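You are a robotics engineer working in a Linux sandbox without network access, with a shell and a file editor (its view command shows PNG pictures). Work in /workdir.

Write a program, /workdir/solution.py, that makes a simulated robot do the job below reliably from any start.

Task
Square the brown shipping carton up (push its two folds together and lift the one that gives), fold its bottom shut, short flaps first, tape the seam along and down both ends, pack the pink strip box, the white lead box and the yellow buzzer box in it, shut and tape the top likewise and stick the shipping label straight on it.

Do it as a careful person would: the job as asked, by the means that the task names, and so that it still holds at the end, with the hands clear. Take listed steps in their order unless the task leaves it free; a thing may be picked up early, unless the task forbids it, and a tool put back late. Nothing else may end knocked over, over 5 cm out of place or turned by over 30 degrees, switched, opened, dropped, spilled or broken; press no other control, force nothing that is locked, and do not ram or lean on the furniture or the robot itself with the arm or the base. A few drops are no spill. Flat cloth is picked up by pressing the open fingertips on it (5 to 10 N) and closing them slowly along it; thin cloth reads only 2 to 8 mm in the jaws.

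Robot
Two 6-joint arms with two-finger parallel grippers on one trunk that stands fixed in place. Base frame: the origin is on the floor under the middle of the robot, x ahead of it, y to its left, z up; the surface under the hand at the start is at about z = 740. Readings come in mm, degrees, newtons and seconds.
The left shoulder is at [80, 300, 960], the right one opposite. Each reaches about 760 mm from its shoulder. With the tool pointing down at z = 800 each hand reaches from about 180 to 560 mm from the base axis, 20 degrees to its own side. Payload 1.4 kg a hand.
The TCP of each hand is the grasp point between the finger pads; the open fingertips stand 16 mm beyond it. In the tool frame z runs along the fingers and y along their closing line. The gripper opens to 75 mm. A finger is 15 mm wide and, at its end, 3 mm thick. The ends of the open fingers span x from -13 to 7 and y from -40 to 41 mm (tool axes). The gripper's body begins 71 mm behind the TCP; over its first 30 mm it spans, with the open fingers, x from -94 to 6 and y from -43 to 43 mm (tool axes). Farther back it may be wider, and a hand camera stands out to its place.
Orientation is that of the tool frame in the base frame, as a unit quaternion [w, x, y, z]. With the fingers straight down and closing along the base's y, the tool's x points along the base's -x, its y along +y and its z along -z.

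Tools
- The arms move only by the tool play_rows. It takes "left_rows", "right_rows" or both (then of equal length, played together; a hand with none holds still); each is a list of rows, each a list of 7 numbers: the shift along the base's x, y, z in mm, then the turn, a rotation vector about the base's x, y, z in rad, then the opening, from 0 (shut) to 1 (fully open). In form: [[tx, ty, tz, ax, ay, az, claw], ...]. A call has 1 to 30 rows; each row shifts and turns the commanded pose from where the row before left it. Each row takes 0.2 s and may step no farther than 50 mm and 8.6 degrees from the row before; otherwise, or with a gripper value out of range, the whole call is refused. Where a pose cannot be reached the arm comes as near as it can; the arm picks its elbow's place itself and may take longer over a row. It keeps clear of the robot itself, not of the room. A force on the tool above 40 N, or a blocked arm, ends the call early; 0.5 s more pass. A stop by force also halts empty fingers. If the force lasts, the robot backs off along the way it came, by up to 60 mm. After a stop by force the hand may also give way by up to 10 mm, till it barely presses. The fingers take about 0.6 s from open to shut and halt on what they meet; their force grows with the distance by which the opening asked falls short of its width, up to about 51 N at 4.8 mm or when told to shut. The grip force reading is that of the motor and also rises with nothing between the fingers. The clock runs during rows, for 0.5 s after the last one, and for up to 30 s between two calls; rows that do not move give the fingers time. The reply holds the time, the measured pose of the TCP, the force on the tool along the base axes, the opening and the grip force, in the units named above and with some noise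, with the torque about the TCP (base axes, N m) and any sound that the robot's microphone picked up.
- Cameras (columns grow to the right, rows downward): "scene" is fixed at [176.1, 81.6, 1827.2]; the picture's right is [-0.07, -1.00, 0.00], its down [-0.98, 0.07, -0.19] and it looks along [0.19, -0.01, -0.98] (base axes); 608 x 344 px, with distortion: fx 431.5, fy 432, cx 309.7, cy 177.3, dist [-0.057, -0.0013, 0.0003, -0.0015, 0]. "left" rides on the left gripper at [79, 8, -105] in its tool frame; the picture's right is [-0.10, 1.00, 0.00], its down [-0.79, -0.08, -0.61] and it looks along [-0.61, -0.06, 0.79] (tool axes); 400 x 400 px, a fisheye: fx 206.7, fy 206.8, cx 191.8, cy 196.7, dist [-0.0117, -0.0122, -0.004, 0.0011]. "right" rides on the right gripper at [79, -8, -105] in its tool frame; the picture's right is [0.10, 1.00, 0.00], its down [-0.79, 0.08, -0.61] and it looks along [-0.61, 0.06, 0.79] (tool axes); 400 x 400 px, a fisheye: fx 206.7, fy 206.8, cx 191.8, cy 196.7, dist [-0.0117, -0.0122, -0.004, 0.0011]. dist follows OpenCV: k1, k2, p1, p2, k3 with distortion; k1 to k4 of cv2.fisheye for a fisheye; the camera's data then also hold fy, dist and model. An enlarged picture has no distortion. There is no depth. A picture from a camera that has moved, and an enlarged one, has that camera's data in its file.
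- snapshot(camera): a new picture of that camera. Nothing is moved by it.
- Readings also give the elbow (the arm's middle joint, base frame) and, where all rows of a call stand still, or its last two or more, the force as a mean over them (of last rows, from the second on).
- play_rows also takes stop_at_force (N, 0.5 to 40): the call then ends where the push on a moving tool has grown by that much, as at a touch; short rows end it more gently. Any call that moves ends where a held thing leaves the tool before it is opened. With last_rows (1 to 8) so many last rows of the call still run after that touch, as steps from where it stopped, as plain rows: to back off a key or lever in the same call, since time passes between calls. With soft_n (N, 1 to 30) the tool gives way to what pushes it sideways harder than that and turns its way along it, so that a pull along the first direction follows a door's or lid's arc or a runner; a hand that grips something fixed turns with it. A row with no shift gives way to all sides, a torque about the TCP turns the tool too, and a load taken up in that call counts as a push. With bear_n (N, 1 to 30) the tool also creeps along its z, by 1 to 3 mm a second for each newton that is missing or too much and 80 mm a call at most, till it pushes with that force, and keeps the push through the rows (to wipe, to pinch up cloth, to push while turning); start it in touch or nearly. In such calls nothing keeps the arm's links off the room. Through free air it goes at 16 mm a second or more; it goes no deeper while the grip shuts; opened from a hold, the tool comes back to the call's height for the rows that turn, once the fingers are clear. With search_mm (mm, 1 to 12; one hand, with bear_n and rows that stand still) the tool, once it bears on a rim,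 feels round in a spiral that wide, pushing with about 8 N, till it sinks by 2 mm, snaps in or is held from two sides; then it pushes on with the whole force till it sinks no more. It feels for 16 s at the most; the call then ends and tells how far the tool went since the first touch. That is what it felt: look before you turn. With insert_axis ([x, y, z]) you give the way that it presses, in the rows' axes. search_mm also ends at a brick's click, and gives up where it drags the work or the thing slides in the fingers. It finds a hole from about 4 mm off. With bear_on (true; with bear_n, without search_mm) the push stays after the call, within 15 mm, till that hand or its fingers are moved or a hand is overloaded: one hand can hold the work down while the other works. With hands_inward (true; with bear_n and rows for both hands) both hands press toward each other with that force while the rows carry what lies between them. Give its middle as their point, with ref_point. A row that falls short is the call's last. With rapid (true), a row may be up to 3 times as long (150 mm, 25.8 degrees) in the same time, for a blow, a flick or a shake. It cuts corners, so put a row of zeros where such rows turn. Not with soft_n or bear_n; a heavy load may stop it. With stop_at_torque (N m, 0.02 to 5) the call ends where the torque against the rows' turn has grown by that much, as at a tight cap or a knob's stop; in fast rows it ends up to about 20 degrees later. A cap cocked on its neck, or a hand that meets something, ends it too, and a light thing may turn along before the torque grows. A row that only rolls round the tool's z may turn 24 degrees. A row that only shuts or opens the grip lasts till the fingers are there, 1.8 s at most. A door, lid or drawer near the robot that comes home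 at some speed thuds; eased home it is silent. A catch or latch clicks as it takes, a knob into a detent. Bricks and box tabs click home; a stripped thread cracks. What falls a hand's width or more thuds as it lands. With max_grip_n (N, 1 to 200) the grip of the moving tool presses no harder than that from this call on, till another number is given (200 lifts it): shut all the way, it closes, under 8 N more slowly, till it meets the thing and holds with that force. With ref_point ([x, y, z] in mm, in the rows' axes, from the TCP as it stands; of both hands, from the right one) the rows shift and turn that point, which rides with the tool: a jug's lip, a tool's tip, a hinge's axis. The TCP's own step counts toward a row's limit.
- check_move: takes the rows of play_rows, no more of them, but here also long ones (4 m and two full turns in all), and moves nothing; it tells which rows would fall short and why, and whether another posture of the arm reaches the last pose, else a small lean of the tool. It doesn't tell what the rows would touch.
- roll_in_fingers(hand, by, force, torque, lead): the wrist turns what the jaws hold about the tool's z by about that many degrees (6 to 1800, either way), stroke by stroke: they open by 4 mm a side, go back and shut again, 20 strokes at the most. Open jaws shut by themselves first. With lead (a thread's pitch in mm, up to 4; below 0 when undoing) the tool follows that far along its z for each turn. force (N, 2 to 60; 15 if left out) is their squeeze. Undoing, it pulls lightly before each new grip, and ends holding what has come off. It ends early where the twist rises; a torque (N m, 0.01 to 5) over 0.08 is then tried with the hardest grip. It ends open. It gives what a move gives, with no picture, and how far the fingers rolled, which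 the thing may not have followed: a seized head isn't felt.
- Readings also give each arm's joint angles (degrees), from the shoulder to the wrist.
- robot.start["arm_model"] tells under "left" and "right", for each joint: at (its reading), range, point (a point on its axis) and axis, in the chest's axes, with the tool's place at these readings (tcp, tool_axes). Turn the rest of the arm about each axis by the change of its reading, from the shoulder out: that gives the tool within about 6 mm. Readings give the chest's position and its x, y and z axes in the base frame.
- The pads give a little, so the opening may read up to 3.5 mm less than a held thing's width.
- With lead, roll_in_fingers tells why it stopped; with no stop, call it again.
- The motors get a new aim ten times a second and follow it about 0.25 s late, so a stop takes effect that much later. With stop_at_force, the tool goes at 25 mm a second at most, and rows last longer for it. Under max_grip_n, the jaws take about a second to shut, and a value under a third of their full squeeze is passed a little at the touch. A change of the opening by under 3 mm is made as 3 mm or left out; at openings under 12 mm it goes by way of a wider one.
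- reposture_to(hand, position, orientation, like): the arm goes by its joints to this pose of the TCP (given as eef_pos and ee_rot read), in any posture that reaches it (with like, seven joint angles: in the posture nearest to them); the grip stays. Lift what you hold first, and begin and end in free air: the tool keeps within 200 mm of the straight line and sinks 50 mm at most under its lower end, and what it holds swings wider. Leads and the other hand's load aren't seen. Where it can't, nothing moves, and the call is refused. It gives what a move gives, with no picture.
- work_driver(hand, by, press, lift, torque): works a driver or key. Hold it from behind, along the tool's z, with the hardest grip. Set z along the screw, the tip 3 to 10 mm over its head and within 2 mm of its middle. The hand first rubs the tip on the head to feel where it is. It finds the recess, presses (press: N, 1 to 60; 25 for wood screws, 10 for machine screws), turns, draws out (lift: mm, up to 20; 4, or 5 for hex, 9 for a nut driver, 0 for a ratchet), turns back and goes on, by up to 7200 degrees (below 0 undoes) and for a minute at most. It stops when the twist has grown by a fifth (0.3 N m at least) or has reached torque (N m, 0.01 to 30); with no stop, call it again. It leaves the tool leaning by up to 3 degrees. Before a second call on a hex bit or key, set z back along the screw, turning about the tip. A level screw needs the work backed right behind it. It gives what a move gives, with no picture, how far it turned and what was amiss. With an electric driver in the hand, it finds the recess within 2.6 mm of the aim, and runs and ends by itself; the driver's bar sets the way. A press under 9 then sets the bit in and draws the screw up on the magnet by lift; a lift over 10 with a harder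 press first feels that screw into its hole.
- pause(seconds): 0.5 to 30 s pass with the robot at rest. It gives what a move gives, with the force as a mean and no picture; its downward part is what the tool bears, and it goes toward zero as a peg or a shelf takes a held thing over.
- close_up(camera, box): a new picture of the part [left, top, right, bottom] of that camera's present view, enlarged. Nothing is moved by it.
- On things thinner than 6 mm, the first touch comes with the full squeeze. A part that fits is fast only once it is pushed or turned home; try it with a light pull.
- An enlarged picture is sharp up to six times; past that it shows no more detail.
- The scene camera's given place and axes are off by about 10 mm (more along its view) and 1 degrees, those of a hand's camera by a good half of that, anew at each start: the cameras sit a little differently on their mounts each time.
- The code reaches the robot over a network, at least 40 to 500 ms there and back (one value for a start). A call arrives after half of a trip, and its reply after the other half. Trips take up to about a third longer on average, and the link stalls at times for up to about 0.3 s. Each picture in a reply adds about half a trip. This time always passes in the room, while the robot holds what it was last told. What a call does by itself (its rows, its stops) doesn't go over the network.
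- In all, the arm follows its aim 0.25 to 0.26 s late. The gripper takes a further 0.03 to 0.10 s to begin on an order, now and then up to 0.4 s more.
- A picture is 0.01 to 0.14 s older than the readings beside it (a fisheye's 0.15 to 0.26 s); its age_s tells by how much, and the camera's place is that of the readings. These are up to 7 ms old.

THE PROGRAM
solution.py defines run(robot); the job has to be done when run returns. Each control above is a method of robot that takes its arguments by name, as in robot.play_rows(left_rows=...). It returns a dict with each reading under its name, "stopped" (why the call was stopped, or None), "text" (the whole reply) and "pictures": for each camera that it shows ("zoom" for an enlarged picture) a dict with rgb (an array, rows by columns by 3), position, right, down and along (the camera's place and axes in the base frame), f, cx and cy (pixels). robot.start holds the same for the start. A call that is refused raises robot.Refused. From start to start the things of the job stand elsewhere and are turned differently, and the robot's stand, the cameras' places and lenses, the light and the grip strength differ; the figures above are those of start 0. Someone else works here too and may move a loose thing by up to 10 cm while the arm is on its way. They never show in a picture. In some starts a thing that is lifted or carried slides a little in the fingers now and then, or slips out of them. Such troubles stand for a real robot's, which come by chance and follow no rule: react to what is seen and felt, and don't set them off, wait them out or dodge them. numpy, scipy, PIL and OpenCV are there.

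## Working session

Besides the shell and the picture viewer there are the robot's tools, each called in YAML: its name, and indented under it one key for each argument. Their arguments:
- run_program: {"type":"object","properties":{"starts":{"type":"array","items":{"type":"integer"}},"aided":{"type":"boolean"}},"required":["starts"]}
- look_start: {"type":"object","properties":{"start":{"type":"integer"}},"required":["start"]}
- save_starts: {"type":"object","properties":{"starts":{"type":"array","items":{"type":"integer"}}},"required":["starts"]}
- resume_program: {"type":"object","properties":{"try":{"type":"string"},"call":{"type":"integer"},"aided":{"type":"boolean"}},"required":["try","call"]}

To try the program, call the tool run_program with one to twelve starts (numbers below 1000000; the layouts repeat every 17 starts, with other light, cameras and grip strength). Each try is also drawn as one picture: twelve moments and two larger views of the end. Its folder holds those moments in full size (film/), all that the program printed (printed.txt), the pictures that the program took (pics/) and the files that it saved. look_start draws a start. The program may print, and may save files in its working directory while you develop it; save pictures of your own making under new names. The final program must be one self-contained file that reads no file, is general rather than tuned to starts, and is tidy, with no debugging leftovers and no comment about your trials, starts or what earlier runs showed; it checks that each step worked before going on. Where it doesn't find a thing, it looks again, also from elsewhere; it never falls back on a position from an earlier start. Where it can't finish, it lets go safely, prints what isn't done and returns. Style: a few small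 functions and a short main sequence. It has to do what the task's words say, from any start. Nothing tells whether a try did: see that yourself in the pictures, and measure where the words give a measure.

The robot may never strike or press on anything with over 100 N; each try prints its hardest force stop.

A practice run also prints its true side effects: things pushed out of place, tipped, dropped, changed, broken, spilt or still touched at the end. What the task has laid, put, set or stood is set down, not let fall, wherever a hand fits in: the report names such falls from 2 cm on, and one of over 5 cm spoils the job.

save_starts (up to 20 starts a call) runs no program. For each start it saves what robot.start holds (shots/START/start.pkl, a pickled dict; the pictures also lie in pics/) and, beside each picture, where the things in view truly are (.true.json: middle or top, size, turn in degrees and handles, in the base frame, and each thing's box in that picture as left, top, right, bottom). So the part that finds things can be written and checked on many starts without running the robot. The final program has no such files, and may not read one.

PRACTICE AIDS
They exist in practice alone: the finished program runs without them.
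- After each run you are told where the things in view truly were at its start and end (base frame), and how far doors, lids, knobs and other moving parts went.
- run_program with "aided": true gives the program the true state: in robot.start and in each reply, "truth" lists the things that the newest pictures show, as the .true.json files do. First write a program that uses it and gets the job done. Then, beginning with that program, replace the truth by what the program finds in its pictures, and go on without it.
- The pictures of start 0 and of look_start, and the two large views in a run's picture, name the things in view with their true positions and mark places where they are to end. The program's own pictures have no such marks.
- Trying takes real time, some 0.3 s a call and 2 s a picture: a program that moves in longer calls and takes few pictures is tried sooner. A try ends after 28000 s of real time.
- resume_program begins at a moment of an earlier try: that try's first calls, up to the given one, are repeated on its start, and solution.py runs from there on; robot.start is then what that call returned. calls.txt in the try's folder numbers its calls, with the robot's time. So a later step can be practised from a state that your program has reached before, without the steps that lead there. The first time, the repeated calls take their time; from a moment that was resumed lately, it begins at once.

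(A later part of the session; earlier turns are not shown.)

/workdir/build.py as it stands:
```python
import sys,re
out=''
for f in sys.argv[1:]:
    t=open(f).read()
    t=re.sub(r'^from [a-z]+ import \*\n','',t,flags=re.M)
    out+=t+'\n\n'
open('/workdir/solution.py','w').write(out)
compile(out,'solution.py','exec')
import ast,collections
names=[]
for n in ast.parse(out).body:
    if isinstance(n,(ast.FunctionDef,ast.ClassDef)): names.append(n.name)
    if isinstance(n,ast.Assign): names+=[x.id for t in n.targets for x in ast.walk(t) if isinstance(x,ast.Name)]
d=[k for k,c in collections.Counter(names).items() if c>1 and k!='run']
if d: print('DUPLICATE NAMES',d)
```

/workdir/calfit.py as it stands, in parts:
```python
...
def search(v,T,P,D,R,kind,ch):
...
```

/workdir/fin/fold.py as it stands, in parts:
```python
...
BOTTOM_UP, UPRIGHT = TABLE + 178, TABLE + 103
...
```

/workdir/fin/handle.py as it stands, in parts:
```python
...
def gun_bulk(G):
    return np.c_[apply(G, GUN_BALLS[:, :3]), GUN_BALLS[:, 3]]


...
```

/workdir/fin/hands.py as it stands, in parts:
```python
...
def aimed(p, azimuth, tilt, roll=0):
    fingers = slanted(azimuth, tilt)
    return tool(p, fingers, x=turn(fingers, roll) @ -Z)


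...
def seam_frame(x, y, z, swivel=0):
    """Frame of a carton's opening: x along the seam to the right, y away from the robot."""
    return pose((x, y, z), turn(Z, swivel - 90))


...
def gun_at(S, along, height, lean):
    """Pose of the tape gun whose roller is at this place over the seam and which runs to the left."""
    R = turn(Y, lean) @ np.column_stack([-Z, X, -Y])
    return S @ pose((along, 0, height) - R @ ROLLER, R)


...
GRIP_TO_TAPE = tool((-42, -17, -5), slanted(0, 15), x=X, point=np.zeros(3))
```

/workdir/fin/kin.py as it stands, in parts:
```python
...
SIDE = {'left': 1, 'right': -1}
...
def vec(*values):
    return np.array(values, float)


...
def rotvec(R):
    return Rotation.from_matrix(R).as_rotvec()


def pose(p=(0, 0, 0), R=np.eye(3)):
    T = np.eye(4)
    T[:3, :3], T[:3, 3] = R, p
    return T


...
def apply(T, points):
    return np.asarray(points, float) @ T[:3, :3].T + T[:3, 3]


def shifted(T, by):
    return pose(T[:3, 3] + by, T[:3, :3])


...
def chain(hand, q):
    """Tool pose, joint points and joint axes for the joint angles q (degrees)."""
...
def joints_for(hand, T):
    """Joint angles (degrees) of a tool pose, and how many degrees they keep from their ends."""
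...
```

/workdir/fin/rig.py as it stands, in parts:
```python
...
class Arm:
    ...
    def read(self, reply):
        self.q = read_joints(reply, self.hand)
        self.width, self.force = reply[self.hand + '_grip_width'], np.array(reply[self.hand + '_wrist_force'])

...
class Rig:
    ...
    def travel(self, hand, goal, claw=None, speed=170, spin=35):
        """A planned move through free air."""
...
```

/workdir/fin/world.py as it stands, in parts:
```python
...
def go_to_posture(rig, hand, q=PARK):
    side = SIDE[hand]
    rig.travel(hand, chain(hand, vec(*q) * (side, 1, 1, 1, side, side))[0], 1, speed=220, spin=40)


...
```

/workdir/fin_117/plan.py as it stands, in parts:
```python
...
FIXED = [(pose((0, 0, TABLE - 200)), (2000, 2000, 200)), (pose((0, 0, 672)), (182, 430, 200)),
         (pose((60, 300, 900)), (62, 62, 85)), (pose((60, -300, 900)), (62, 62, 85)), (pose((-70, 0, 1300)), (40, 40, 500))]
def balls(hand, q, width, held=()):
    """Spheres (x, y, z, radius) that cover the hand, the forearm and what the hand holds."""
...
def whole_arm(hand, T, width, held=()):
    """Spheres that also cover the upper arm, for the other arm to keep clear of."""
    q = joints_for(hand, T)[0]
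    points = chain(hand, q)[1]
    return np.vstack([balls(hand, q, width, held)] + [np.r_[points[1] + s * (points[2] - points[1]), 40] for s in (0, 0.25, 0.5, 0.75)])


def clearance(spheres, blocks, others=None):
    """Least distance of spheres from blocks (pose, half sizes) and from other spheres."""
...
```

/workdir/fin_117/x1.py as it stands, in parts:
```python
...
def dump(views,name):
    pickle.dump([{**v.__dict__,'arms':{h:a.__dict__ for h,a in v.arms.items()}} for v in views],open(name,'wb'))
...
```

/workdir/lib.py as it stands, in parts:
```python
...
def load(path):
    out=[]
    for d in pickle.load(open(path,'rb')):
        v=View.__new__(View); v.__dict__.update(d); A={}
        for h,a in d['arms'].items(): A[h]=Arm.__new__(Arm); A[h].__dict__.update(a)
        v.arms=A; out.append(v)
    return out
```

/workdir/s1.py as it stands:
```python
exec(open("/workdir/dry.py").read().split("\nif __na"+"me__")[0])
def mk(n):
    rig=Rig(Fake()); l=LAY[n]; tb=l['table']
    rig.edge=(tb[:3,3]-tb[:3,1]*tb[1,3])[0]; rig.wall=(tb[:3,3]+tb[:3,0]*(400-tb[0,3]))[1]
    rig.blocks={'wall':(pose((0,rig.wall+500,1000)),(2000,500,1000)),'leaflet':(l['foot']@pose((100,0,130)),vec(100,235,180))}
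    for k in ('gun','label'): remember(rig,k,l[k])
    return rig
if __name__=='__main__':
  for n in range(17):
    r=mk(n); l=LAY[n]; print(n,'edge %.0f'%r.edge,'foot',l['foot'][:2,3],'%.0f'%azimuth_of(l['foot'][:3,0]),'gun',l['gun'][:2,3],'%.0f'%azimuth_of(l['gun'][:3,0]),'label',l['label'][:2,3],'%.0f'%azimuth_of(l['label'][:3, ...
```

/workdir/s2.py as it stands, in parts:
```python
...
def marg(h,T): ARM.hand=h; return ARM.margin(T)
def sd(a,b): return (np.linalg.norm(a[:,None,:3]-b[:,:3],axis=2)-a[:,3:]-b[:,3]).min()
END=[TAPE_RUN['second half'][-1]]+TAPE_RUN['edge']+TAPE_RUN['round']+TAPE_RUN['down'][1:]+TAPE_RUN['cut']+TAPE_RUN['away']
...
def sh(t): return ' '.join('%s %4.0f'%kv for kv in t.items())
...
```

```bash
cd /workdir; cat fin/x2.py; cat fin/x1.py | head -30; ls runs/122_start17; head -c 1500 runs/122_start17/log.txt; head -c 1200 runs/120_start26/log.txt
```

```text
def rows_to(rig,hand,T,n=12):
    arm=rig.arms[hand]; a,b=joints_for(hand,arm.sent)[0],joints_for(hand,T)[0]
    P=[arm.sent]+[chain(hand,a+(b-a)*s)[0] for s in np.linspace(0,1,n+1)[1:]]
    return [np.r_[B[:3,3]-A[:3,3],rotvec(B[:3,:3]@A[:3,:3].T),0.3 if hand=='right' else 0].tolist() for A,B in zip(P,P[1:])]
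def run(robot):
    rig=Rig(robot); rig.blocks={}
    for h in SIDE: go_to_posture(rig,h)
    rig.travel('right',chain('right',vec(40,-20,124,8,-10,-10))[0],0.3)
    out=[]
    for z,x,y,sw in ((BOTTOM_UP,380,-80,45),(UPRIGHT,390,-80,45),(BOTTOM_UP,420,-60,37),(UPRIGHT,420,-100,53)):
        S=seam_frame(x,y,z,sw)
        rig.travel('left',side_tool(S,(40,50,0)),0)
        for dx,dy,dz in itertools.product((0,25,50),(0,25,50),(0,)):
          for step in ((-104,14,-30),(-120,22,-38),(-138,16,-48),(-138,-16,-55)):
            T=shifted(gun_at(S,*step)@GRIP_TO_TAPE,(dx,dy,dz))
            try: t=robot.check_move(right_rows=rows_to(rig,'right',T,1))['text']
            except Exception as e: t=str(e)
            out.append((rig.arms['left'].q.copy(),joints_for('right',T)[0],t))
    pickle.dump(out,open('probe.pkl','wb'))
PARK = (12, -18, 105, 65, 0, 0)
LOOKS = [(15, 12, 163, -62, -64, -85), (-61, 25, 145, -74, 38, -85), (-25, 58, 31, 69, -22, -107), (-64, 22, 72, 76, 36, -89),
         (-36, 17, 99, 49, -1, -27), (-14, 16, 100, 39, 0, 0), (-61, 54, 58, 75, 41, -16), (-28, 43, 38, 76, 8, 88),
         (-58, 26, 69, 77, 10, 103), (-64, -2, 160, -52, 44, 72), (5, 15, 158, -73, -58, 92), (21, -15, 135, 29, -60, 107),
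         (9, -1, 120, 46, 1, 17)]
def posture(hand, q):
    return chain(hand, vec(*q) * (SIDE[hand], 1, 1, 1, SIDE[hand], SIDE[hand]))[0]
def dump(views,name):
    pickle.dump([{**v.__dict__,'arms':{h:a.__dict__ for h,a in v.arms.items()}} for v in views],open(name,'wb'))
def run(robot):
    rig=Rig(robot); rig.blocks={'things':(pose((0,0,740)),(2000,2000,78)),'leaflet':(pose((510,0,740),turn(Y,30))@pose((200,0,150)),(200,420,170)),'wall':(pose((0,990,1000)),(2000,500,1000))}
    V=[]
    for h in SIDE: rig.travel(h,posture(h,PARK),1,speed=220,spin=40)
    v=rig.look('scene'); V.append(v)
    for c in ((740,100,880),(740,-100,880),(390,30,745),(560,-380,800),(450,300,770)):
        p=v.project(vec(*c)); r=150*v.f[0]/np.linalg.norm(vec(*c)-v.T[:3,3]); H,W=v.rgb.shape[:2]
        if np.isfinite(p).all() and 0<p[0]<W and 0<p[1]<H: V.append(rig.look('scene',[max(0,p[0]-r*W/H),max(0,p[1]-r),min(W,p[0]+r*W/H),min(H,p[1]+r)]))
    for h in SIDE:
        for q in LOOKS:
            rig.travel(h,posture(h,q),speed=220,spin=40); V.append(rig.look(h))
        rig.travel(h,posture(h,PARK),speed=220,spin=40)
    dump(V,'cal.pkl'); log(rig.reply['time'])
calls.txt
film
film.png
log.txt
pics
printed.txt
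probe.pkl
solution.py
trace.txt
UNREACHABLE left [446.1 -28.  913.1] (array([-26. ,  74.2,  13.8,  87.7, -54.9,  24.8]), np.float64(-2.2300000000000004))
time: 0.0
left_eef_pos: [339.7, 200.8, 953.6]
left_ee_rot: [0.002, 0.006, 1.0, 0.002]
left_wrist_force: [0.5, 0.2, 0.0]
left_torque: [-0.01, -0.04, 0.02]
left_grip_width: 74.9
left_grasp_force: 0.1
left_joint angles: [17.2, 14.6, 0.0, 94.0, 71.3, 90.2, 16.5]
left_elbow: [142.9, 274.0, 1215.1]
right_eef_pos: [263.5, -58.5, 953.6]
right_ee_rot: [-0.005, -0.008, 1.0, -0.009]
right_wrist_force: [-0.3, -0.9, -0.9]
right_torque: [-0.01, -0.02, -0.01]
right_grip_width: 74.9
right_grasp_force: 0.0
right_joint angles: [44.6, 17.5, 0.0, 90.5, 73.1, 90.3, 43.6]
right_elbow: [130.9, -230.0, 1211.9]
chest position: [-0.2, 0.1, 960.0]
chest axes: [[1.0, 0.0, 0.0], [0.0, 1.0, 0.0], [0.0, 0.0, 1.0]]
918.0 45 340 (-138, 16, -48) [ 97.5   2.1 114.8  -5.2 -62.1 -29.6] [  23.9  -27.  1166.3] [  14.9   41.1 1138.9] right hand would fall short: row 4 (row 4: the arm would meet the robot's body; short by 8.0 mm and 1.0 degrees; no clear posture reaches the last pose from here; it does with the tool turned by [-8.0, 12.0, -1.0] degrees about the base axes)
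918.0 45 340 (-138, -16, -55) [ 99.8  10.2 119.2 -18.3 -65.7 -36.5] [   9.9  -10.2 1110.5] [  -1.8   57.8 1083.8] right hand would fall short: row 4 (r
```

```bash
cd /workdir; cat > fin/x2.py <<'E'
def rows_to(rig,hand,T,n=12):
    arm=rig.arms[hand]; a,b=joints_for(hand,arm.sent)[0],joints_for(hand,T)[0]
    P=[arm.sent]+[chain(hand,a+(b-a)*s)[0] for s in np.linspace(0,1,n+1)[1:]]
    return [np.r_[B[:3,3]-A[:3,3],rotvec(B[:3,:3]@A[:3,:3].T),0.3 if hand=='right' else 0].tolist() for A,B in zip(P,P[1:])]
def run(robot):
    rig=Rig(robot); rig.blocks={}
    for h in SIDE: go_to_posture(rig,h)
    rig.travel('left',chain('left',vec(50,-18,105,65,0,0))[0],0.3)
    rig.travel('right',gun_at(seam_frame(440,-80,BOTTOM_UP,45),-104,14,-30)@GRIP_TO_TAPE,0.3)
    out=[]
    for z,x,y,sw in itertools.product((UPRIGHT,),(340,355,370,385),(-140,-120,-100,-80,-50),(45,53)):
          S=seam_frame(x,y,z,sw)
          for step in ((-138,-16,-55),(-126,-56,-55)):
            T=gun_at(S,*step)@GRIP_TO_TAPE
            try: t=robot.check_move(right_rows=rows_to(rig,'right',T,1))['text']
            except Exception as e: t=str(e)
            out.append((joints_for('right',T)[0],t))
    pickle.dump(out,open('probe.pkl','wb'))
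E
echo "SPY=''; FILM=0; REAL=1; LAST=99; RESUME=None" > /tmp/conf.py; python3 build.py fin/{kin,cam,plan,rig,mask,cal,see,things,carton,hands,track,world,handle,fold,job,dev,x2}.py /tmp/conf.py
```

```text
(no output)
```

run_program:
  starts: [17]
  aided: true

```text
start 17: the program ran to its end; ended at 36 s after 84 calls; force stops 0; side effects: none; picture: runs/123_start17/film.png
truly, at the start (base frame, mm): pink strip box middle [420.0, 270.0, 758.0], turned 171.0 degrees; brown shipping carton inside top [348.0, 84.0, 818.0], turned -87.0 degrees; white lead box middle [317.0, 406.0, 759.0], turned -175.0 degrees; yellow buzzer box middle [477.0, 471.0, 757.0], turned 65.0 degrees; shipping label middle [613.0, -229.0, 815.0], turned -101.0 degrees; brown shipping carton back bottom flap middle [311.0, -68.0, 751.0], turned to 0.0 degrees (shut 90.0, open 0.0); brown shipping carton front bottom flap middle [303.0, 81.0, 742.0], turned to 0.0 degrees (shut 90.0, open 0.0); brown shipping carton back wall middle [400.0, -64.0, 751.0], turned to 178.0 degrees (shut 90.0, open 0.0); brown shipping carton left bottom flap middle [306.0, 117.0, 748.0], turned to 0.0 degrees (shut 90.0, open 0.0); brown shipping carton left wall middle [390.0, 121.0, 748.0], turned to 2.0 degrees (shut 90.0, open 0.0); brown shipping carton left top flap middle [475.0, 126.0, 748.0], turned to 0.0 degrees (shut 90.0, open 0.0); brown shipping carton back top flap middle [489.0, -59.0, 751.0], turned to 0.0 degrees (shut 90.0, open 0.0); brown shipping carton front top flap middle [481.0, 91.0, 742.0], turned to 0.0 degrees (shut 90.0, open 0.0); leaflet middle [710.0, 144.0, 873.0], turned -80.0 degrees
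truly, at the end (base frame, mm): pink strip box middle [420.0, 270.0, 758.0], turned 171.0 degrees; brown shipping carton inside top [348.0, 84.0, 818.0], turned -87.0 degrees; white lead box middle [317.0, 406.0, 759.0], turned -175.0 degrees; yellow buzzer box middle [477.0, 471.0, 757.0], turned 65.0 degrees; shipping label middle [613.0, -229.0, 815.0], turned -101.0 degrees; brown shipping carton left bottom flap middle [306.0, 117.0, 748.0], turned to 0.0 degrees (shut 90.0, open 0.0); brown shipping carton front bottom flap middle [303.0, 81.0, 742.0], turned to 0.0 degrees (shut 90.0, open 0.0); brown shipping carton left wall middle [390.0, 121.0, 748.0], turned to 2.0 degrees (shut 90.0, open 0.0); brown shipping carton back bottom flap middle [311.0, -68.0, 751.0], turned to 0.0 degrees (shut 90.0, open 0.0); brown shipping carton back wall middle [400.0, -64.0, 751.0], turned to 178.0 degrees (shut 90.0, open 0.0); brown shipping carton left top flap middle [475.0, 126.0, 748.0], turned to 0.0 degrees (shut 90.0, open 0.0); brown shipping carton front top flap middle [481.0, 91.0, 742.0], turned to 0.0 degrees (shut 90.0, open 0.0); brown shipping carton back top flap middle [489.0, -59.0, 751.0], turned to 0.0 degrees (shut 90.0, open 0.0)
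truly, parts that move: brown shipping carton back bottom flap turns from 90 (shut) to 0 (open) degrees: 0 at the start, 0 to 0 on the way, 0 at the end; brown shipping carton front bottom flap turns from 90 (shut) to 0 (open) degrees: 0 at the start, 0 to 0 on the way, 0 at the end; brown shipping carton back wall turns from 90 (shut) to 0 (open) degrees: 178 at the start, 178 to 178 on the way, 178 at the end; brown shipping carton left bottom flap turns from 90 (shut) to 0 (open) degrees: 0 at the start, 0 to 0 on the way, 0 at the end; brown shipping carton left wall turns from 90 (shut) to 0 (open) degrees: 2 at the start, 2 to 2 on the way, 2 at the end; brown shipping carton left top flap turns from 90 (shut) to 0 (open) degrees: 0 at the start, 0 to 0 on the way, 0 at the end; brown shipping carton back top flap turns from 90 (shut) to 0 (open) degrees: 0 at the start, 0 to 0 on the way, 0 at the end; brown shipping carton front top flap turns from 90 (shut) to 0 (open) degrees: 0 at the start, 0 to 0 on the way, 0 at the end
```

```bash
cd /workdir; cat > s3.py <<'E'
exec(open('/workdir/L.py').read())
o=pickle.load(open('runs/123_start17/probe.pkl','rb'))
R=[]
for q,t in o:
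    P=chain('right',q)[1]; bad='would meet' in t; m=re.search(r'short by ([\d.]+)',t)
    R.append((*P[3],*P[4],bad,float(m[1]) if m else 0))
R=np.array(R)
np.set_printoptions(precision=0,suppress=True,linewidth=200)
print(R[np.lexsort((R[:,0],(R[:,1]/20).round()))][:,[0,1,2,3,4,6,7]][R[np.lexsort((R[:,0],(R[:,1]/20).round()))][:,0]<50].astype(int).tolist())
print(o[0][1][:300])
E
python3 s3.py
```

```text
[[2, -117, 1035, -17, -51, 1, 39], [10, -125, 993, -8, -58, 1, 28], [14, -119, 1032, -2, -51, 1, 21], [22, -127, 991, 6, -58, 1, 5], [25, -120, 1030, 12, -51, 0, 0], [32, -128, 989, 21, -58, 0, 0], [36, -121, 1028, 27, -51, 0, 0], [43, -129, 987, 36, -58, 0, 0], [1, -97, 1033, -17, -31, 1, 42], [9, -106, 992, -8, -38, 1, 33], [13, -99, 1031, -2, -31, 1, 24], [20, -107, 990, 6, -38, 1, 13], [24, -100, 1029, 12, -31, 1, 6], [32, -108, 988, 21, -38, 0, 0], [35, -101, 1028, 27, -31, 0, 0], [43, -109, 987, 36, -38, 0, 0], [0, -78, 1033, -17, -11, 1, 46], [8, -86, 991, -8, -18, 1, 36], [12, -80, 1031, -2, -11, 1, 29], [19, -78, 996, 6, -10, 1, 17], [20, -87, 990, 6, -18, 1, 17], [23, -81, 1029, 12, -11, 1, 10], [23, -70, 1034, 13, -2, 1, 5], [30, -79, 993, 21, -10, 0, 0], [31, -88, 988, 21, -18, 0, 0], [35, -82, 1027, 27, -11, 0, 0], [35, -71, 1032, 28, -2, 0, 0], [42, -80, 991, 36, -10, 0, 0], [42, -89, 987, 36, -18, 0, 0], [47, -72, 1030, 43, -2, 0, 0], [0, -59, 1032, -17, 8, 1, 46], [7, -67, 991, -8, 1, 1, 38], [11, -60, 1030, -2, 8, 1, 26], [12, -68, 1037, -1, -2, 1, 25], [18, -58, 995, 6, 9, 1, 13], [19, -68, 989, 6, 1, 1, 17], [23, -61, 1029, 12, 8, 1, 6], [23, -50, 1034, 13, 17, 0, 0], [30, -60, 993, 21, 9, 0, 0], [30, -69, 988, 21, 1, 0, 0], [34, -62, 1027, 27, 8, 0, 0], [35, -52, 1032, 28, 17, 0, 0], [41, -61, 991, 36, 9, 0, 0], [42, -69, 986, 36, 1, 0, 0], [46, -52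, 1030, 43, 17, 0, 0], [6, -37, 990, -8, 31, 1, 37], [10, -30, 1029, -2, 38, 1, 32], [11, -49, 1036, -1, 17, 1, 20], [17, -38, 994, 6, 29, 1, 18], [18, -38, 989, 6, 31, 1, 19], [22, -31, 1028, 12, 38, 1, 14], [22, -31, 1033, 13, 37, 1, 11], [29, -40, 992, 21, 29, 0, 0], [30, -39, 987, 21, 31, 0, 0], [34, -32, 1027, 27, 38, 0, 0], [34, -32, 1031, 28, 37, 0, 0], [41, -41, 990, 36, 29, 0, 0], [41, -39, 986, 36, 31, 0, 0], [46, -32, 1030, 43, 37, 0, 0], [-1, -29, 1031, -17, 38, 1, 47], [9, -10, 1035, -1, 57, 1, 34], [10, -29, 1036, -1, 37, 1, 28], [17, -19, 994, 6, 49, 1, 24], [22, -11, 1033, 13, 57, 1, 15], [29, -20, 992, 21, 49, 1, 5], [34, -12, 1031, 28, 57, 0, 0], [41, -21, 990, 36, 49, 0, 0], [46, -12, 1030, 43, 57, 0, 0], [28, 9, 992, 21, 79, 1, 7], [41, 8, 990, 36, 79, 0, 0], [9, 19, 1034, -1, 87, 1, 38], [16, 10, 993, 6, 79, 1, 29], [21, 18, 1032, 13, 87, 1, 17], [33, 17, 1031, 28, 87, 0, 0], [46, 17, 1029, 43, 87, 0, 0]]
right hand would fall short: row 1 (row 1: the arm would meet the robot's body; short by 25.0 mm and 3.0 degrees; no clear posture reaches the last pose from here; it does with the tool turned by [-6.0, 11.0, 8.0] degrees about the base axes)
```

```bash
cd /workdir; cat > s4.py <<'E'
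exec(open("/workdir/s2.py").read().split("\nif __na"+"me__")[0])
def prep(S):
    R=[gun_at(S,*s)@GRIP_TO_TAPE for s in END]; B=[balls('right',joints_for('right',T)[0],22) for T in R]
    return np.vstack([b[:12] for b in B]),np.vstack(B),np.vstack([gun_bulk(gun_at(S,*s)) for s in END]),(S@pose((0,0,-60)),vec(112,77,60))
def lt(S,P,az,tilt,roll,p=(40,50)):
    hb,B,G,box=P
    L=aimed(apply(S,(*p,0)),az,tilt,roll); la=whole_arm('left',L,0); n=len(la)
    return dict(jl=min(marg('left',L),marg('left',shifted(L,30*Z))),fore=sd(hb,la[n-10:n-4])-45,upper=sd(hb,la[n-4:])-20,hand=sd(B,la[:n-10])-30,gunL=sd(G,la)-5,box=clearance(la[4:],[box])+10,tab=clearance(la,FIXED[:1]))
for site_ in ((355,-100,33),(360,-100,37),(385,-80,45),(435,-70,45),(435,-70,53)):
  Ss=[seam_frame(site_[0],site_[1],z,site_[2]) for z in (BOTTOM_UP,UPRIGHT)]; Ps=[prep(S) for S in Ss]; res=[]
  for w in itertools.product(range(-120,-69,10),(50,55,60,65,70,75),(-90,-75,-60,-45,45,60,75,90)):
    ts=[lt(S,P,*w) for S,P in zip(Ss,Ps)]; t={k:min(x[k] for x in ts) for k in ts[0]}; res.append((min(t.values()),w,t))
  res.sort(key=lambda r:-r[0]); print(site_)
  for r in res[:5]: print('  ',r[1],sh(r[2]))
E
python3 s4.py
```

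```text
(355, -100, 33)
   (-90, 70, -45) jl   35 fore  -14 upper   -4 hand  108 gunL  -18 box   -9 tab   63
   (-90, 75, -45) jl   33 fore  -14 upper   -3 hand  110 gunL  -18 box  -10 tab   51
   (-100, 75, -90) jl   22 fore   -9 upper    1 hand   79 gunL  -18 box    9 tab   81
   (-90, 65, -45) jl   39 fore  -15 upper   -5 hand  104 gunL  -19 box   -9 tab   74
   (-90, 70, -60) jl   35 fore  -11 upper   -3 hand   97 gunL  -19 box  -16 tab   77
(360, -100, 37)
   (-100, 75, -90) jl   22 fore    8 upper   24 hand   84 gunL    1 box   11 tab   81
   (-100, 70, -90) jl   25 fore    7 upper   23 hand   77 gunL    1 box   12 tab   91
   (-100, 70, -75) jl   26 fore    6 upper   21 hand   94 gunL    0 box    6 tab   93
   (-100, 75, -60) jl   22 fore    5 upper   21 hand  123 gunL    0 box   10 tab   66
   (-100, 65, -90) jl   29 fore    6 upper   21 hand   71 gunL    0 box   14 tab   96
(385, -80, 45)
   (-100, 65, -45) jl   28 fore   21 upper   44 hand  134 gunL   21 box   22 tab   74
   (-100, 70, -45) jl   24 fore   23 upper   47 hand  137 gunL   23 box   21 tab   63
   (-100, 65, -60) jl   28 fore   20 upper   43 hand  120 gunL   21 box   21 tab   89
   (-100, 75, -45) jl   19 fore   25 upper   48 hand  139 gunL   24 box   19 tab   51
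   (-100, 70, -60) jl   23 fore   24 upper   46 hand  128 gunL   23 box   19 tab   77
(435, -70, 45)
   (-90, 75, -90) jl   24 fore    6 upper   30 hand   82 gunL    4 box   10 tab   81
   (-100, 75, 60) jl   11 fore    2 upper   27 hand   76 gunL    1 box    6 tab   79
   (-90, 75, -60) jl   24 fore    2 upper   29 hand  120 gunL    1 box    5 tab   66
   (-90, 70, -75) jl   28 fore    2 upper   28 hand   91 gunL    0 box    3 tab   93
   (-90, 70, -90) jl   27 fore    4 upper   29 hand   74 gunL    0 box   11 tab   91
(435, -70, 53)
   (-90, 55, -60) jl   32 fore   27 upper   60 hand  102 gunL   37 box   25 tab   98
   (-90, 55, -45) jl   34 fore   24 upper   60 hand  123 gunL   38 box   26 tab   98
   (-90, 60, -45) jl   36 fore   28 upper   66 hand  130 gunL   41 box   24 tab   86
   (-90, 60, -60) jl   35 fore   31 upper   66 hand  109 gunL   42 box   22 tab   97
   (-90, 65, -45) jl   32 fore   32 upper   71 hand  132 gunL   43 box   22 tab   74
```

```bash
cd /workdir; for s in 17 20 21 24 25 26 30 32 33; do echo "== $s"; grep -E "^ +(ready|up|over|first half|second half|edge|round|down|cut|away) roller|HEARD.*snap" runs/119_start$s/log.txt | sed 's/  */ /g; s/roller //; s/ w 2.\..*grip off/ off/; s/ w 2.\..//; s/HEARD.*/SNAP/' | tr '\n' ';' | sed 's/; ready/\n ready/g' | cut -c1-700; echo; done
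```

```text
== 17
 ready [154.1 1.5 -27.3] F [ 0.4 1.1 -7.5] off [-0.2 -3.4 0.4]; up [121.9 -1.2 -19.4] F [ 4.3 -0. -7.6] ; over [93.7 -1.4 16. ] F [ 5. 3.1 -2.3] ; first half [ 7.2 -1.1 13.8] F [2.9 2.2 2.8] off [ 2.7 -1.6 3.2]; second half [-84.8 0.7 16.2] F [ 3. -1.2 -0.4] ; edge [-96.3 -1.1 16.8] F [ 2.2 -1.3 -0.1] ; round [-133.5 -1.9 -20.2] F [-1.2 -0.8 -1.4] ; down [-119.8 -0.1 -53.7] F [-4.4 -1.4 -1.4] off [ 1.1 -4.9 4.8]; SNAP; cut [-124.6 7.1 -46.9] F [-3.7 1.6 -2.3] ; away [-155.6 -3.4 -75. ] F [ 3.7 -3.5 -5. ] ;

== 20
 ready [153.4 -0.6 -38.1] F [ 7.3 3.2 -3. ] off [-1.4 -3.1 0.8]; up [116.9 -2.2 -16.3] F [ 3.8 0.4 -7.6] ; over [93.7 -1.3 12.9] F [ 7.5 3.7 -2.4] ; first half [ 8.1 0.3 10.9] F [5. 2.6 3.1] off [-1. -0.8 3.5]; second half [-92.5 -2.7 12.9] F [0.9 2. 3.3] ; edge [-96.6 0.1 13.6] F [1.2 0.2 3.8] ; round [-133.6 -0.6 -23.2] F [-0.9 0.6 -1.6] ; down [-121.3 -1.1 -55.5] F [-5.4 -1.8 -0.8] off [-3.2 -4.5 2.7]; SNAP; cut [-125.3 8.3 -48.7] F [-3.6 0.2 -5.6] ; away [-156.4 2.4 -67.8] F [ 0.8 -0.3 -1.4] 
 ready [160.4 3.3 -27.8] F [ 3.6 2.8 -5.5] off [-1.9 -2.7 1.5]; up [126.4 3.1 -20.1] F [ 4.4 0.9 -7.1] ; over [94.4 -1.4 17.3] F [ 4.9 2.8 -3.7] ; first half [ 6.2 -1.4 12. ] F [3.8 2.3 2.4] off [-1.3 0.3 2.3]; second half [-87.6 0.8 14.2] F [ 3. -3.3 0.2] ; edge [-96.8 -0.5 14.8] F [ 2.8 -2.8 0. ] ; round [-134.3 -0.1 -20.2] F [-0.8 -0.5 -1.2] ; down [-120.9 -1.3 -54. ] F [-4.7 -0.9 -1.1] off [-1.2 -2.8 2.5]; cut [-124.9 9.6 -48. ] F [-4.8 2.1 -3.1] ; away [-159.4 6.3 -65.9] F [ 3.2 -3.6 -3.4] ;

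== 21
 ready [149. 4.2 -30.4] F [-2.1 -0.3 -7.2] off [-2.7 -4.7 -1.8]; up [120.8 -1.3 -17.4] F [ 4.5 -0.4 -7. ] ; over [94.2 -0.7 20.5] F [ 6. 2.8 -1. ] ; first half [ 8.6 0.1 12.1] F [4.3 2.9 2.3] off [-0.6 -2. -1.2]; second half [-93.5 3.1 14.2] F [ 3.2 -2.4 -1.8] ; edge [-102.2 0.4 13.4] F [ 2.9 -1.7 -1.2] ; round [-134.8 1.1 -18.4] F [-1.1 -0.1 -1.5] ; down [-116.7 -1.2 -54. ] F [-4.3 -1.4 -1.1] off [-2.1 -4.5 -1. ]; SNAP; cut [-121.2 4.9 -50.6] F [-3.9 2. -3.6] ; away [-153.4 -6. -79.6] F [ 2.8 -3.7 -4.9] 
 ready [148.8 -0.8 -29.3] F [-0.7 -0.4 -6.2] off [-4.7 -4. -5.1]; up [120.2 0.6 -18.9] F [ 5.2 0.5 -7.8] ; over [93.8 -1.3 18.3] F [ 4.1 1.2 -5. ] ; first half [ 6.9 -1.2 12.8] F [3.9 1.8 1.6] off [-1.4 -1.7 -3.3]; second half [-89.2 1.3 14.2] F [ 1.6 -0.1 2.9] ; edge [-102.3 0.1 14.1] F [1.1 0.2 3.2] ; round [-135.4 -0.4 -20.7] F [-1.1 -0.7 -1. ] ; down [-131.8 1.2 -56.5] F [-4.8 -1.3 -0.5] off [-0.9 -2.8 -4.1]; SNAP; cut [-136.9 11.3 -49.4] F [-5.5 2.7 -4.3] ; away [-161.5 2. -69.1] F [ 1.5 -2.3 -2. ] ;

== 24
 ready [156.5 1.4 -28.2] F [ 0.1 0.1 -1.7] off [ 3.2 -0.8 -0. ]; up [125.3 -1.3 -19.7] F [ 4.6 -1. -7.1] ; over [93.6 -0.6 19.2] F [ 5.2 2.6 -1.4] ; first half [12.3 1.9 15.6] F [4. 2.7 2.1] off [ 2.3 0. -0.4]; second half [-87. -1.5 14.5] F [ 3.1 -2. 0.1] ; edge [-97. -2.8 13.8] F [ 2.6 -2.1 0.3] ; round [-135. -1.1 -20.2] F [-1.2 -0.5 -1.1] ; down [-121.2 -2.3 -54.2] F [-4.5 -1.2 -1.4] off [-1.1 -1.9 -0.6]; SNAP; cut [-125.3 5.4 -48.2] F [-4.4 2.7 -2.2] ; away [-158. -1. -69.5] F [ 1.9 -1.1 -4.2] 
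 ready [156.9 0. -27.2] F [-5. -2.2 -4.5] off [ 2. -1.2 1.5]; up [125.7 2. -18.3] F [ 6.1 0.2 -7.3] ; over [92.8 -1. 18. ] F [ 5.2 2.8 -4.2] ; first half [ 8.5 1.1 16.6] F [3.5 1.6 1.6] off [1.6 0.2 2.6]; second half [-88.7 -1.7 15.3] F [ 2.2 -1.6 1.3] ; edge [-101. -2. 15.] F [ 1.1 -3.2 0. ] ; round [-136.2 0.7 -20.7] F [-1.1 -0.7 -1.7] ; down [-126.5 -0.3 -53. ] F [-6.1 -1.5 -0.6] off [ 1.5 -1.5 2. ]; cut [-131.3 9.7 -47.9] F [-5.4 3. -3.5] ; away [-160.5 3.5 -67.3] F [ 2.5 -3. -4.1] ;

== 25
 ready [158.1 7.5 -30.8] F [ 2.5 2.4 -3.8] off [-3. 0.1 -1.8]; up [120.7 -0.4 -18. ] F [ 5.2 0.3 -8.1] ; over [95.3 -3.4 15.5] F [ 5.9 2.1 -3.3] ; first half [ 8.2 0.8 13.5] F [4.2 2.6 3.4] off [-0.8 2.7 -2.3]; second half [-85.5 -3.7 11.6] F [ 3.1 -2.3 -1.4] ; edge [-97.2 -3.5 11.4] F [ 3.2 -3.2 -1.4] ; round [-138.9 2.8 -19.9] F [-0.1 -1.7 -1. ] ; down [-121.3 -1.7 -52.7] F [-5.2 -2.2 -1.8] off [-1.9 1.7 -4.7]; SNAP; cut [-125.9 3.9 -52.6] F [-4.6 4.1 -3.1] ; away [-156.5 3.4 -66.1] F [ 3.8 -3.7 -5.1] 
 ready [156.6 9.3 -32. ] F [ 3.8 1.9 -4.9] off [-3.6 0.6 -1.5]; up [121.3 1. -17.4] F [ 5. 1. -7.6] ; over [95.6 -1.4 20.7] F [ 5.7 2.8 -3.4] ; first half [ 6.3 0.6 13.7] F [3.2 2.6 0.9] off [-2.3 2.9 -2.3]; second half [-88.4 -3.9 11.9] F [ 2.3 -3.8 0.6] ; edge [-99.1 -3.2 11.4] F [ 3.3 -3.4 -0.1] ; round [-134.5 0.3 -19. ] F [-0.5 -0.3 -0.7] ; down [-131.3 0.5 -55.8] F [-6.3 -1.5 -0.9] off [-2.2 3.3 -5.8]; cut [-137.9 7.6 -53.8] F [-6.4 3.9 -4.9] ; away [-158.4 3. -69.3] F [ 2.8 -2.6 -2.4] ;

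== 26
 ready [154.5 1.1 -33.4] F [ 5. 2. -3.7] off [-5. -2.5 3.5]; up [120.6 -3.2 -21.9] F [ 3.9 -0.9 -6.7] ; over [93.2 -0.2 18.6] F [ 5.4 0.9 -2.2] ; first half [8. 2.7 8.3] F [3.5 1.8 1. ] off [-5.2 -1.8 3.3]; SNAP; second half [-98.5 5.2 8.3] F [ 2.1 -2.4 -1.5] ; edge [-106.8 1.9 7.9] F [ 3.2 -2.8 -1.7] ; round [-134.2 13.4 27.8] F [ 7.1 -0.5 2. ] ; down [-104.8 1. 10.9] F [-0.9 0.8 0.6] off [-7.5 -4.1 9.8]; cut [-64.8 0.7 12.7] F [-2.4 1.1 13.1] ; away [-104.2 20.3 10.4] F [ 3.3 -1.9 13. ] ; SNAP
 ready [163.2 4. -29.4] F [-4.3 -1.4 -3.2] off [-2.6 -1.1 2.5]; up [123.8 -1.2 -19.5] F [ 4.6 -0.5 -6.6] ; over [93.3 -1.4 19.9] F [ 4. 1.8 -3.1] ; first half [ 9.8 2.1 13.4] F [3.3 1.7 0.6] off [-2.1 -0.8 2.9]; second half [-93.3 1.3 12.1] F [ 2.8 -3.3 -0.3] ; edge [-105.8 0.2 11.6] F [ 2. -2.2 0.6] ; round [-126.1 7.5 5.2] F [4.9 0.9 1.3] ; down [-123.5 11.3 -54.7] F [-1.2 4.4 2.7] off [ 0.3 -7.2 9.2]; cut [-128.3 -13.7 -63.2] F [-4.9 3.4 -3.3] ; away [-154.9 -0.1 -69.5] F [ 3.4 -1.9 -1.9] ; SNAP;

== 30
 ready [156.8 3.8 -28.4] F [ 1.6 1. -3.5] off [-1. -5.5 0.7]; up [127.9 -1. -18. ] F [ 4.7 -0.5 -7.6] ; over [95. -1.8 16.4] F [ 5. 2.3 -2.4] ; first half [ 9.7 0.8 11.6] F [4.2 1.3 2.5] off [-0.4 -4.1 1.4]; second half [-86.1 -0.1 11.9] F [ 2.4 -2.3 -1.3] ; edge [-98.6 -2.3 11.8] F [ 2.2 -1.6 -0.3] ; round [-133.9 -1.5 -21. ] F [-0.9 -0.1 -1.4] ; down [-121.7 -1.8 -52.6] F [-4.6 -1.3 -1.4] off [-4.9 -2. -0.9]; SNAP; cut [-125.4 5. -49.7] F [-4.6 3.8 -2.3] ; away [-155.4 -1. -71.9] F [ 2.7 -3.2 -5.8] 
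 ready [153.5 0.4 -29.6] F [-5.2 -3.6 -4.5] off [-1.9 -4.8 2.2]; up [128. 0.9 -19.2] F [ 5.2 -0.3 -8. ] ; over [92.7 -1.7 18.2] F [ 5. 1.6 -3.4] ; first half [ 7.2 1. 11.9] F [3.6 2.1 0.6] off [-1.3 -3.4 3.3]; second half [-88.2 -1.2 12.3] F [ 2.4 -2.5 1.3] ; edge [-97.1 -2.5 11.9] F [ 3.3 -3.6 -0.5] ; round [-131.8 -1.9 -21.5] F [-0.8 0.4 -0.5] ; down [-122.6 -2.2 -52.3] F [-5.5 -1.1 -1.1] off [-3.9 -1. 0.7]; SNAP; cut [-127.4 5.3 -51.3] F [-4.4 2. -3.9] ; away [-159.3 1.8 -67.9] F [ 4.1 -3.9 -3.7] ;

== 32
 ready [159.2 0.1 -30.1] F [ 5. 2.5 -3.3] off [-0.3 0.6 5.4]; up [125.8 0.6 -21. ] F [ 5.8 0.5 -8.2] ; over [93.8 -1.1 17.8] F [ 5. 2.9 -2.3] ; first half [10.6 0.2 14.6] F [4.5 1.9 3.2] off [1.5 0.8 4.7]; second half [-84.7 -2.1 14.5] F [ 1.5 -2.4 -0.7] ; edge [-97.8 -3.2 14.6] F [ 2. -1.6 -0.2] ; round [-118.8 -3. 10.9] F [ 2.1 -2.1 -3.7] ; down [-69.4 5.8 4.1] F [-1.1 -2.3 11.3] off [-1.4 1.6 7.1]; cut [-158. 28.5 -44.8] F [-2.6 3.1 -4.3] ; SNAP; away [-156.2 -0.8 -73.5] F [ 2.7 -3.1 -5.4] 
 ready [156.7 -0.8 -29.2] F [-1.3 -1.5 -2.6] off [0.1 0.2 1.2]; up [125.8 1.5 -20.3] F [ 5.6 0.6 -6.6] ; over [93.3 -2.7 18.2] F [ 4.8 3.1 -3.6] ; first half [10.8 1.2 14.8] F [4.8 2.4 0.7] off [0.8 0.7 1.3]; second half [-86.7 0.5 15. ] F [ 1.3 -1.2 2.2] ; edge [-98.2 -2. 14.5] F [ 1.5 -3.6 1. ] ; round [-134.5 0.4 -21.9] F [-1.2 -0.3 -2.1] ; down [-127. 2.6 -54.7] F [-5.4 -0.1 -0.2] off [ 1.5 -1.2 2.7]; SNAP; cut [-131.5 9.9 -49. ] F [-4.7 3.5 -4.3] ; away [-161.4 1.4 -71. ] F [ 2. -3. -3.6] ;

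== 33
 ready [160.4 -0.4 -29.2] F [ 0.8 0.7 -6.3] off [-3.7 0. 0.5]; up [125. -1.8 -22.4] F [ 4.2 0.5 -7.6] ; over [92.7 -4.8 17.3] F [ 5.3 3.1 -1.1] ; first half [ 9.2 0. 10.6] F [3.6 2.5 1.7] off [-2.3 1.4 2.5]; second half [-92.7 1.2 13.1] F [ 2.4 -2.3 -0.9] ; edge [-102.1 -1.4 12.8] F [ 2.4 -3.5 -0.6] ; round [-118.6 -4.7 5.8] F [ 2.6 -1.5 -5.2] ; down [-118.1 -7.7 -64.1] F [-4.9 -0.7 -1.2] off [-0.7 -3.5 7.6]; SNAP; cut [-125.9 4.3 -54.6] F [-4.2 3.4 -1.9] ; away [-152.8 -5.1 -75.5] F [ 2.6 -3.9 -6.1] 
 ready [159.8 -0.3 -29.6] F [-5.4 -2.2 -4.7] off [ 0.4 -1. 1.8]; up [126.3 0.2 -17.3] F [ 4.7 -0.4 -7.5] ; over [94.3 -3.4 17.1] F [ 4.2 2.1 -3.3] ; first half [10.6 1.3 12.9] F [3.4 2.5 2.5] off [-0.1 1.7 3.5]; second half [-93.1 1.7 15. ] F [ 2.6 -3.2 0.2] ; edge [-100.8 0.4 15.6] F [ 3.3 -2.6 0.4] ; round [-119.6 -2.9 11.2] F [ 2. -3.2 -4.9] ; down [-128.3 -0.5 -56.7] F [-4.6 -0.7 -1. ] off [ 3. -1.5 8.1]; cut [-131.3 6.7 -48.6] F [-5.4 3.8 -3.4] ; away [-159.8 1.4 -65.9] F [ 1.4 -2.2 -2.6] ;
```

```bash
cd /workdir; cp -r fin fin_119; for s in 17 18 20 21 23 24 25 26 30 32 33; do echo "$s: $(awk '/== 2 /{f=1} /== 3 /{f=0} f' runs/119_start$s/log.txt | grep -E '^   #|short by|MISHAP' | sed -E 's/.* w=([0-9]+) n=[-0-9]+ f=[-0-9]+ l=([-0-9]+) r=([-0-9]+).*/\1/; s/ +short by /sb/; s/MISHAP.*/M/' | tr '\n' ' ')"; done; sed -n '/== 2 /,/== 3 /p' runs/119_start20/log.txt | cut -c1-170 | head -30
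```

```text
17: 49 48 93 95 sb-2 88 88 86 sb-2 87 
18: 46 47 103 102 sb24 105 104 sb23 102 M 82    #19 t456 gun [ 534. -470.] 0 err [-0.2  0.4] 0.7 ['s', 'r']    #20 t456 label [ 534. -287.] 4 err [-0.3  0.2] -0.2 ['s', 'r']    #21 t456 pink [361. 487.] -2 err [2.1 0.4] -1.8 ['s', 'l']    #22 t456 white [403. 390.] 71 err [0.9 0.7] -0.3 ['s', 'l']    #23 t456 yellow [517. 381.] -0 err [ 0.  -2.2] -0.0 ['s', 'l'] 78 78 103 102 sb24 106 105 sb21 99 M 85    #32 t578 gun [ 534. -469.] 1 ['s', 'r']    #33 t578 label [ 534. -287.] 4 err [-0.4  0.3] -0.4 ['s', 'r']    #34 t578 pink [361. 487.] -2 err [1.9 0.3] -1.6 ['s', 'l']    #35 t578 white [404. 390.] 71 err [1.3 1.2] -0.1 ['s', 'l']    #36 t578 yellow [517. 381.] -0 err [ 0.3 -2.4] 0.3 ['s', 'l'] 83 80 122 122 sb10 124 124 sb10 126 M 91    #45 t695 gun [ 535. -469.] 0 ['s', 'r']    #46 t695 label [ 534. -287.] 4 err [-0.5  0.3] -0.6 ['s', 'r']    #47 t695 pink [360. 486.] -2 err [ 1.4 -0.2] -1.4 ['s', 'l']    #48 t695 white [403. 390.] 72 err [0.6 0.9] 0.3 ['s', 'l']    #49 t695 yellow [517. 381.] -1 err [ 0.2 -2.3] -0.2 ['s', 'l'] M 
20: 47 47 96 99 sb19 97 98 sb9 88 88 88 sb-2 87 
21: 46 45 93 94 sb-2 88 88 89 sb-0 89 
23: 36 36 101 104 sb20 100 102 sb21 111 M 80    #26 t384 gun [ 467. -494.] 8 err [-1.9 -0.6] 0.7 ['s', 'r']    #27 t384 label [ 583. -369.] -2 err [-2.1  3. ] 0.2 ['s', 'r']    #28 t384 pink [350. 340.] 161 err [-2.3 -2.3] 1.0 ['s', 'l']    #29 t384 white [428. 401.] 142 err [-3.5 -3. ] 1.3 ['s', 'l']    #30 t384 yellow [640. 255.] 151 err [-2.5 -3.9] 0.5 ['s'] 80 77 104 106 sb18 102 104 sb19 113 M 81    #39 t477 gun [ 467. -493.] 8 err [-1.3 -0. ] 0.7 ['s', 'r']    #40 t477 label [ 583. -369.] -2 err [-2.1  3.1] 0.2 ['s', 'r']    #41 t477 pink [352. 339.] 160 err [-1.1 -2.9] 0.7 ['s', 'l']    #42 t477 white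 [427. 401.] 142 err [-4.  -3.3] 1.2 ['s', 'l']    #43 t477 yellow [640. 256.] 151 err [-2.9 -3.3] -0.0 ['s'] 80 78 121 121 sb9 124 125 sb7 128 M 86    #52 t568 gun [ 467. -493.] 8 ['s', 'r']    #53 t568 label [ 583. -369.] -2 err [-1.9  3. ] 0.4 ['s', 'r']    #54 t568 pink [351. 340.] 160 err [-1.5 -2.7] 0.4 ['s', 'l']    #55 t568 white [427. 401.] 142 err [-3.9 -2.8] 1.0 ['s', 'l']    #56 t568 yellow [640. 256.] 151 err [-2.8 -3.4] 0.2 ['s'] M 
24: 53 51 95 93 sb-0 86 86 87 sb-1 87 
25: 51 51 95 94 sb0 87 87 85 sb-3 85 
26: 49 48 102 102 sb23 99 94 sb-0 90 90 88 sb-0 88 
30: 51 50 99 101 sb20 97 97 sb7 88 88 87 sb-3 87 
32: 38 38 69 M 69    #26 t606 gun [ 345. -435.] -1 err [-1.2  0.8] -0.4 ['s', 'r']    #27 t606 label [ 459. -290.] 1 err [-1.   1.8] -0.1 ['s', 'r']    #28 t606 pink [356. 476.] 1 err [ 0.1 -0.5] 0.6 ['s', 'l']    #29 t606 white None ['s', 'l']    #30 t615 white [238. 369.] 60 err [0.1 1.2] 0.2 ['s', 'l']    #31 t615 yellow [412. 384.] 94 err [-0.3  0.7] -1.5 ['s', 'l'] 69 69 93 95 sb-1 87 87 87 sb-2 86 
33: 53 50 95 94 sb3 86 86 88 sb4 88 
== 2 fold_bottom_short_flaps call 216 t270
   #12 t277 slr [429.  49. 918.] yaw 0.2 tip 0 w=47 n=0 f=0 l=0 r=0 fit 0.44 | off [ 2.5 -0.2] -0.4  tip 0
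   flap t283 r at [485.2 -55.2 976.6] err [-0.9 -0.2  2.7] 0.5deg F [6.5 0.2 2.9] w 2.5
   #13 t288 slr [428.3  48.  918. ] yaw 0.2 tip 0 w=47 n=0 f=0 l=0 r=0 fit 0.36 | off [ 0.9 -1.6] 0.3  tip 0
   #14 t301 slr [412.4 -14.3 918. ] yaw 0.1 tip 0 w=96 n=0 f=0 l=0 r=0 fit 0.26 | off [ 1.9 -0.9] 1.3  tip 0
   #15 t306 slr [411.6 -14.  918. ] yaw -0.0 tip 0 w=99 n=0 f=0 l=-4 r=0 fit 0.29 | off [ 1.1 -1.1] 1.3 l-6 tip 0
    short by 19
   short t318 l at [419.8 104.  921.7] err [ 9.1 32.8 20.8] 6.4deg F [-2.  11.6 19.1] w 0.0
   #16 t322 slr [411.7 -15.3 918. ] yaw -0.4 tip 0 w=97 n=0 f=0 l=5 r=0 fit 0.25 | off [ 1.7 -0.9] 1.2  tip 0
   #17 t327 slr [411.  -15.3 918. ] yaw -0.1 tip 0 w=98 n=0 f=0 l=0 r=0 fit 0.29 | off [ 1.1 -1.4] 1.5 l-8 tip 0
    short by 9
   short t338 l at [408.1  66.7 897.9] err [-2.4 -1.4 -3. ] 0.6deg F [-0.1 -1.6  4.2] w 0.0
   #18 t342 slr [406.9   2.2 918. ] yaw -0.3 tip 0 w=88 n=0 f=0 l=64 r=0 fit 0.43 | off [1.7 0.4] 0.7  tip 0
   #19 t348 slr [407.5   1.8 918. ] yaw -0.5 tip 0 w=88 n=0 f=2 l=64 r=0 fit 0.40 | off [2.3 0.1] 0.4  tip 0
   flap t352 l at [488.7 105.3 974.4] err [ 1.3  0.1 -0.5] 0.8deg F [-0.7  1.3 -0.7] w 2.7
   #20 t360 slr [410.2   3.1 918. ] yaw -1.0 tip 0 w=88 n=0 f=2 l=64 r=0 fit 0.38 | off [2.4 2.3] -0.8 f+4 tip 0
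    short by -2
   short t370 r at [405.8 -69.1 899.6] err [-3.1  3.  -1.3] 1.0deg F [0.3 2.2 4.5] w 0.0
   #21 t374 slr [409.1   2.7 918. ] yaw -0.3 tip 0 w=87 n=0 f=2 l=64 r=64 fit 0.43 | off [2.6 2.1] -0.3 f+5 tip 0
== 3 fold_long_flaps call 307 t374
```

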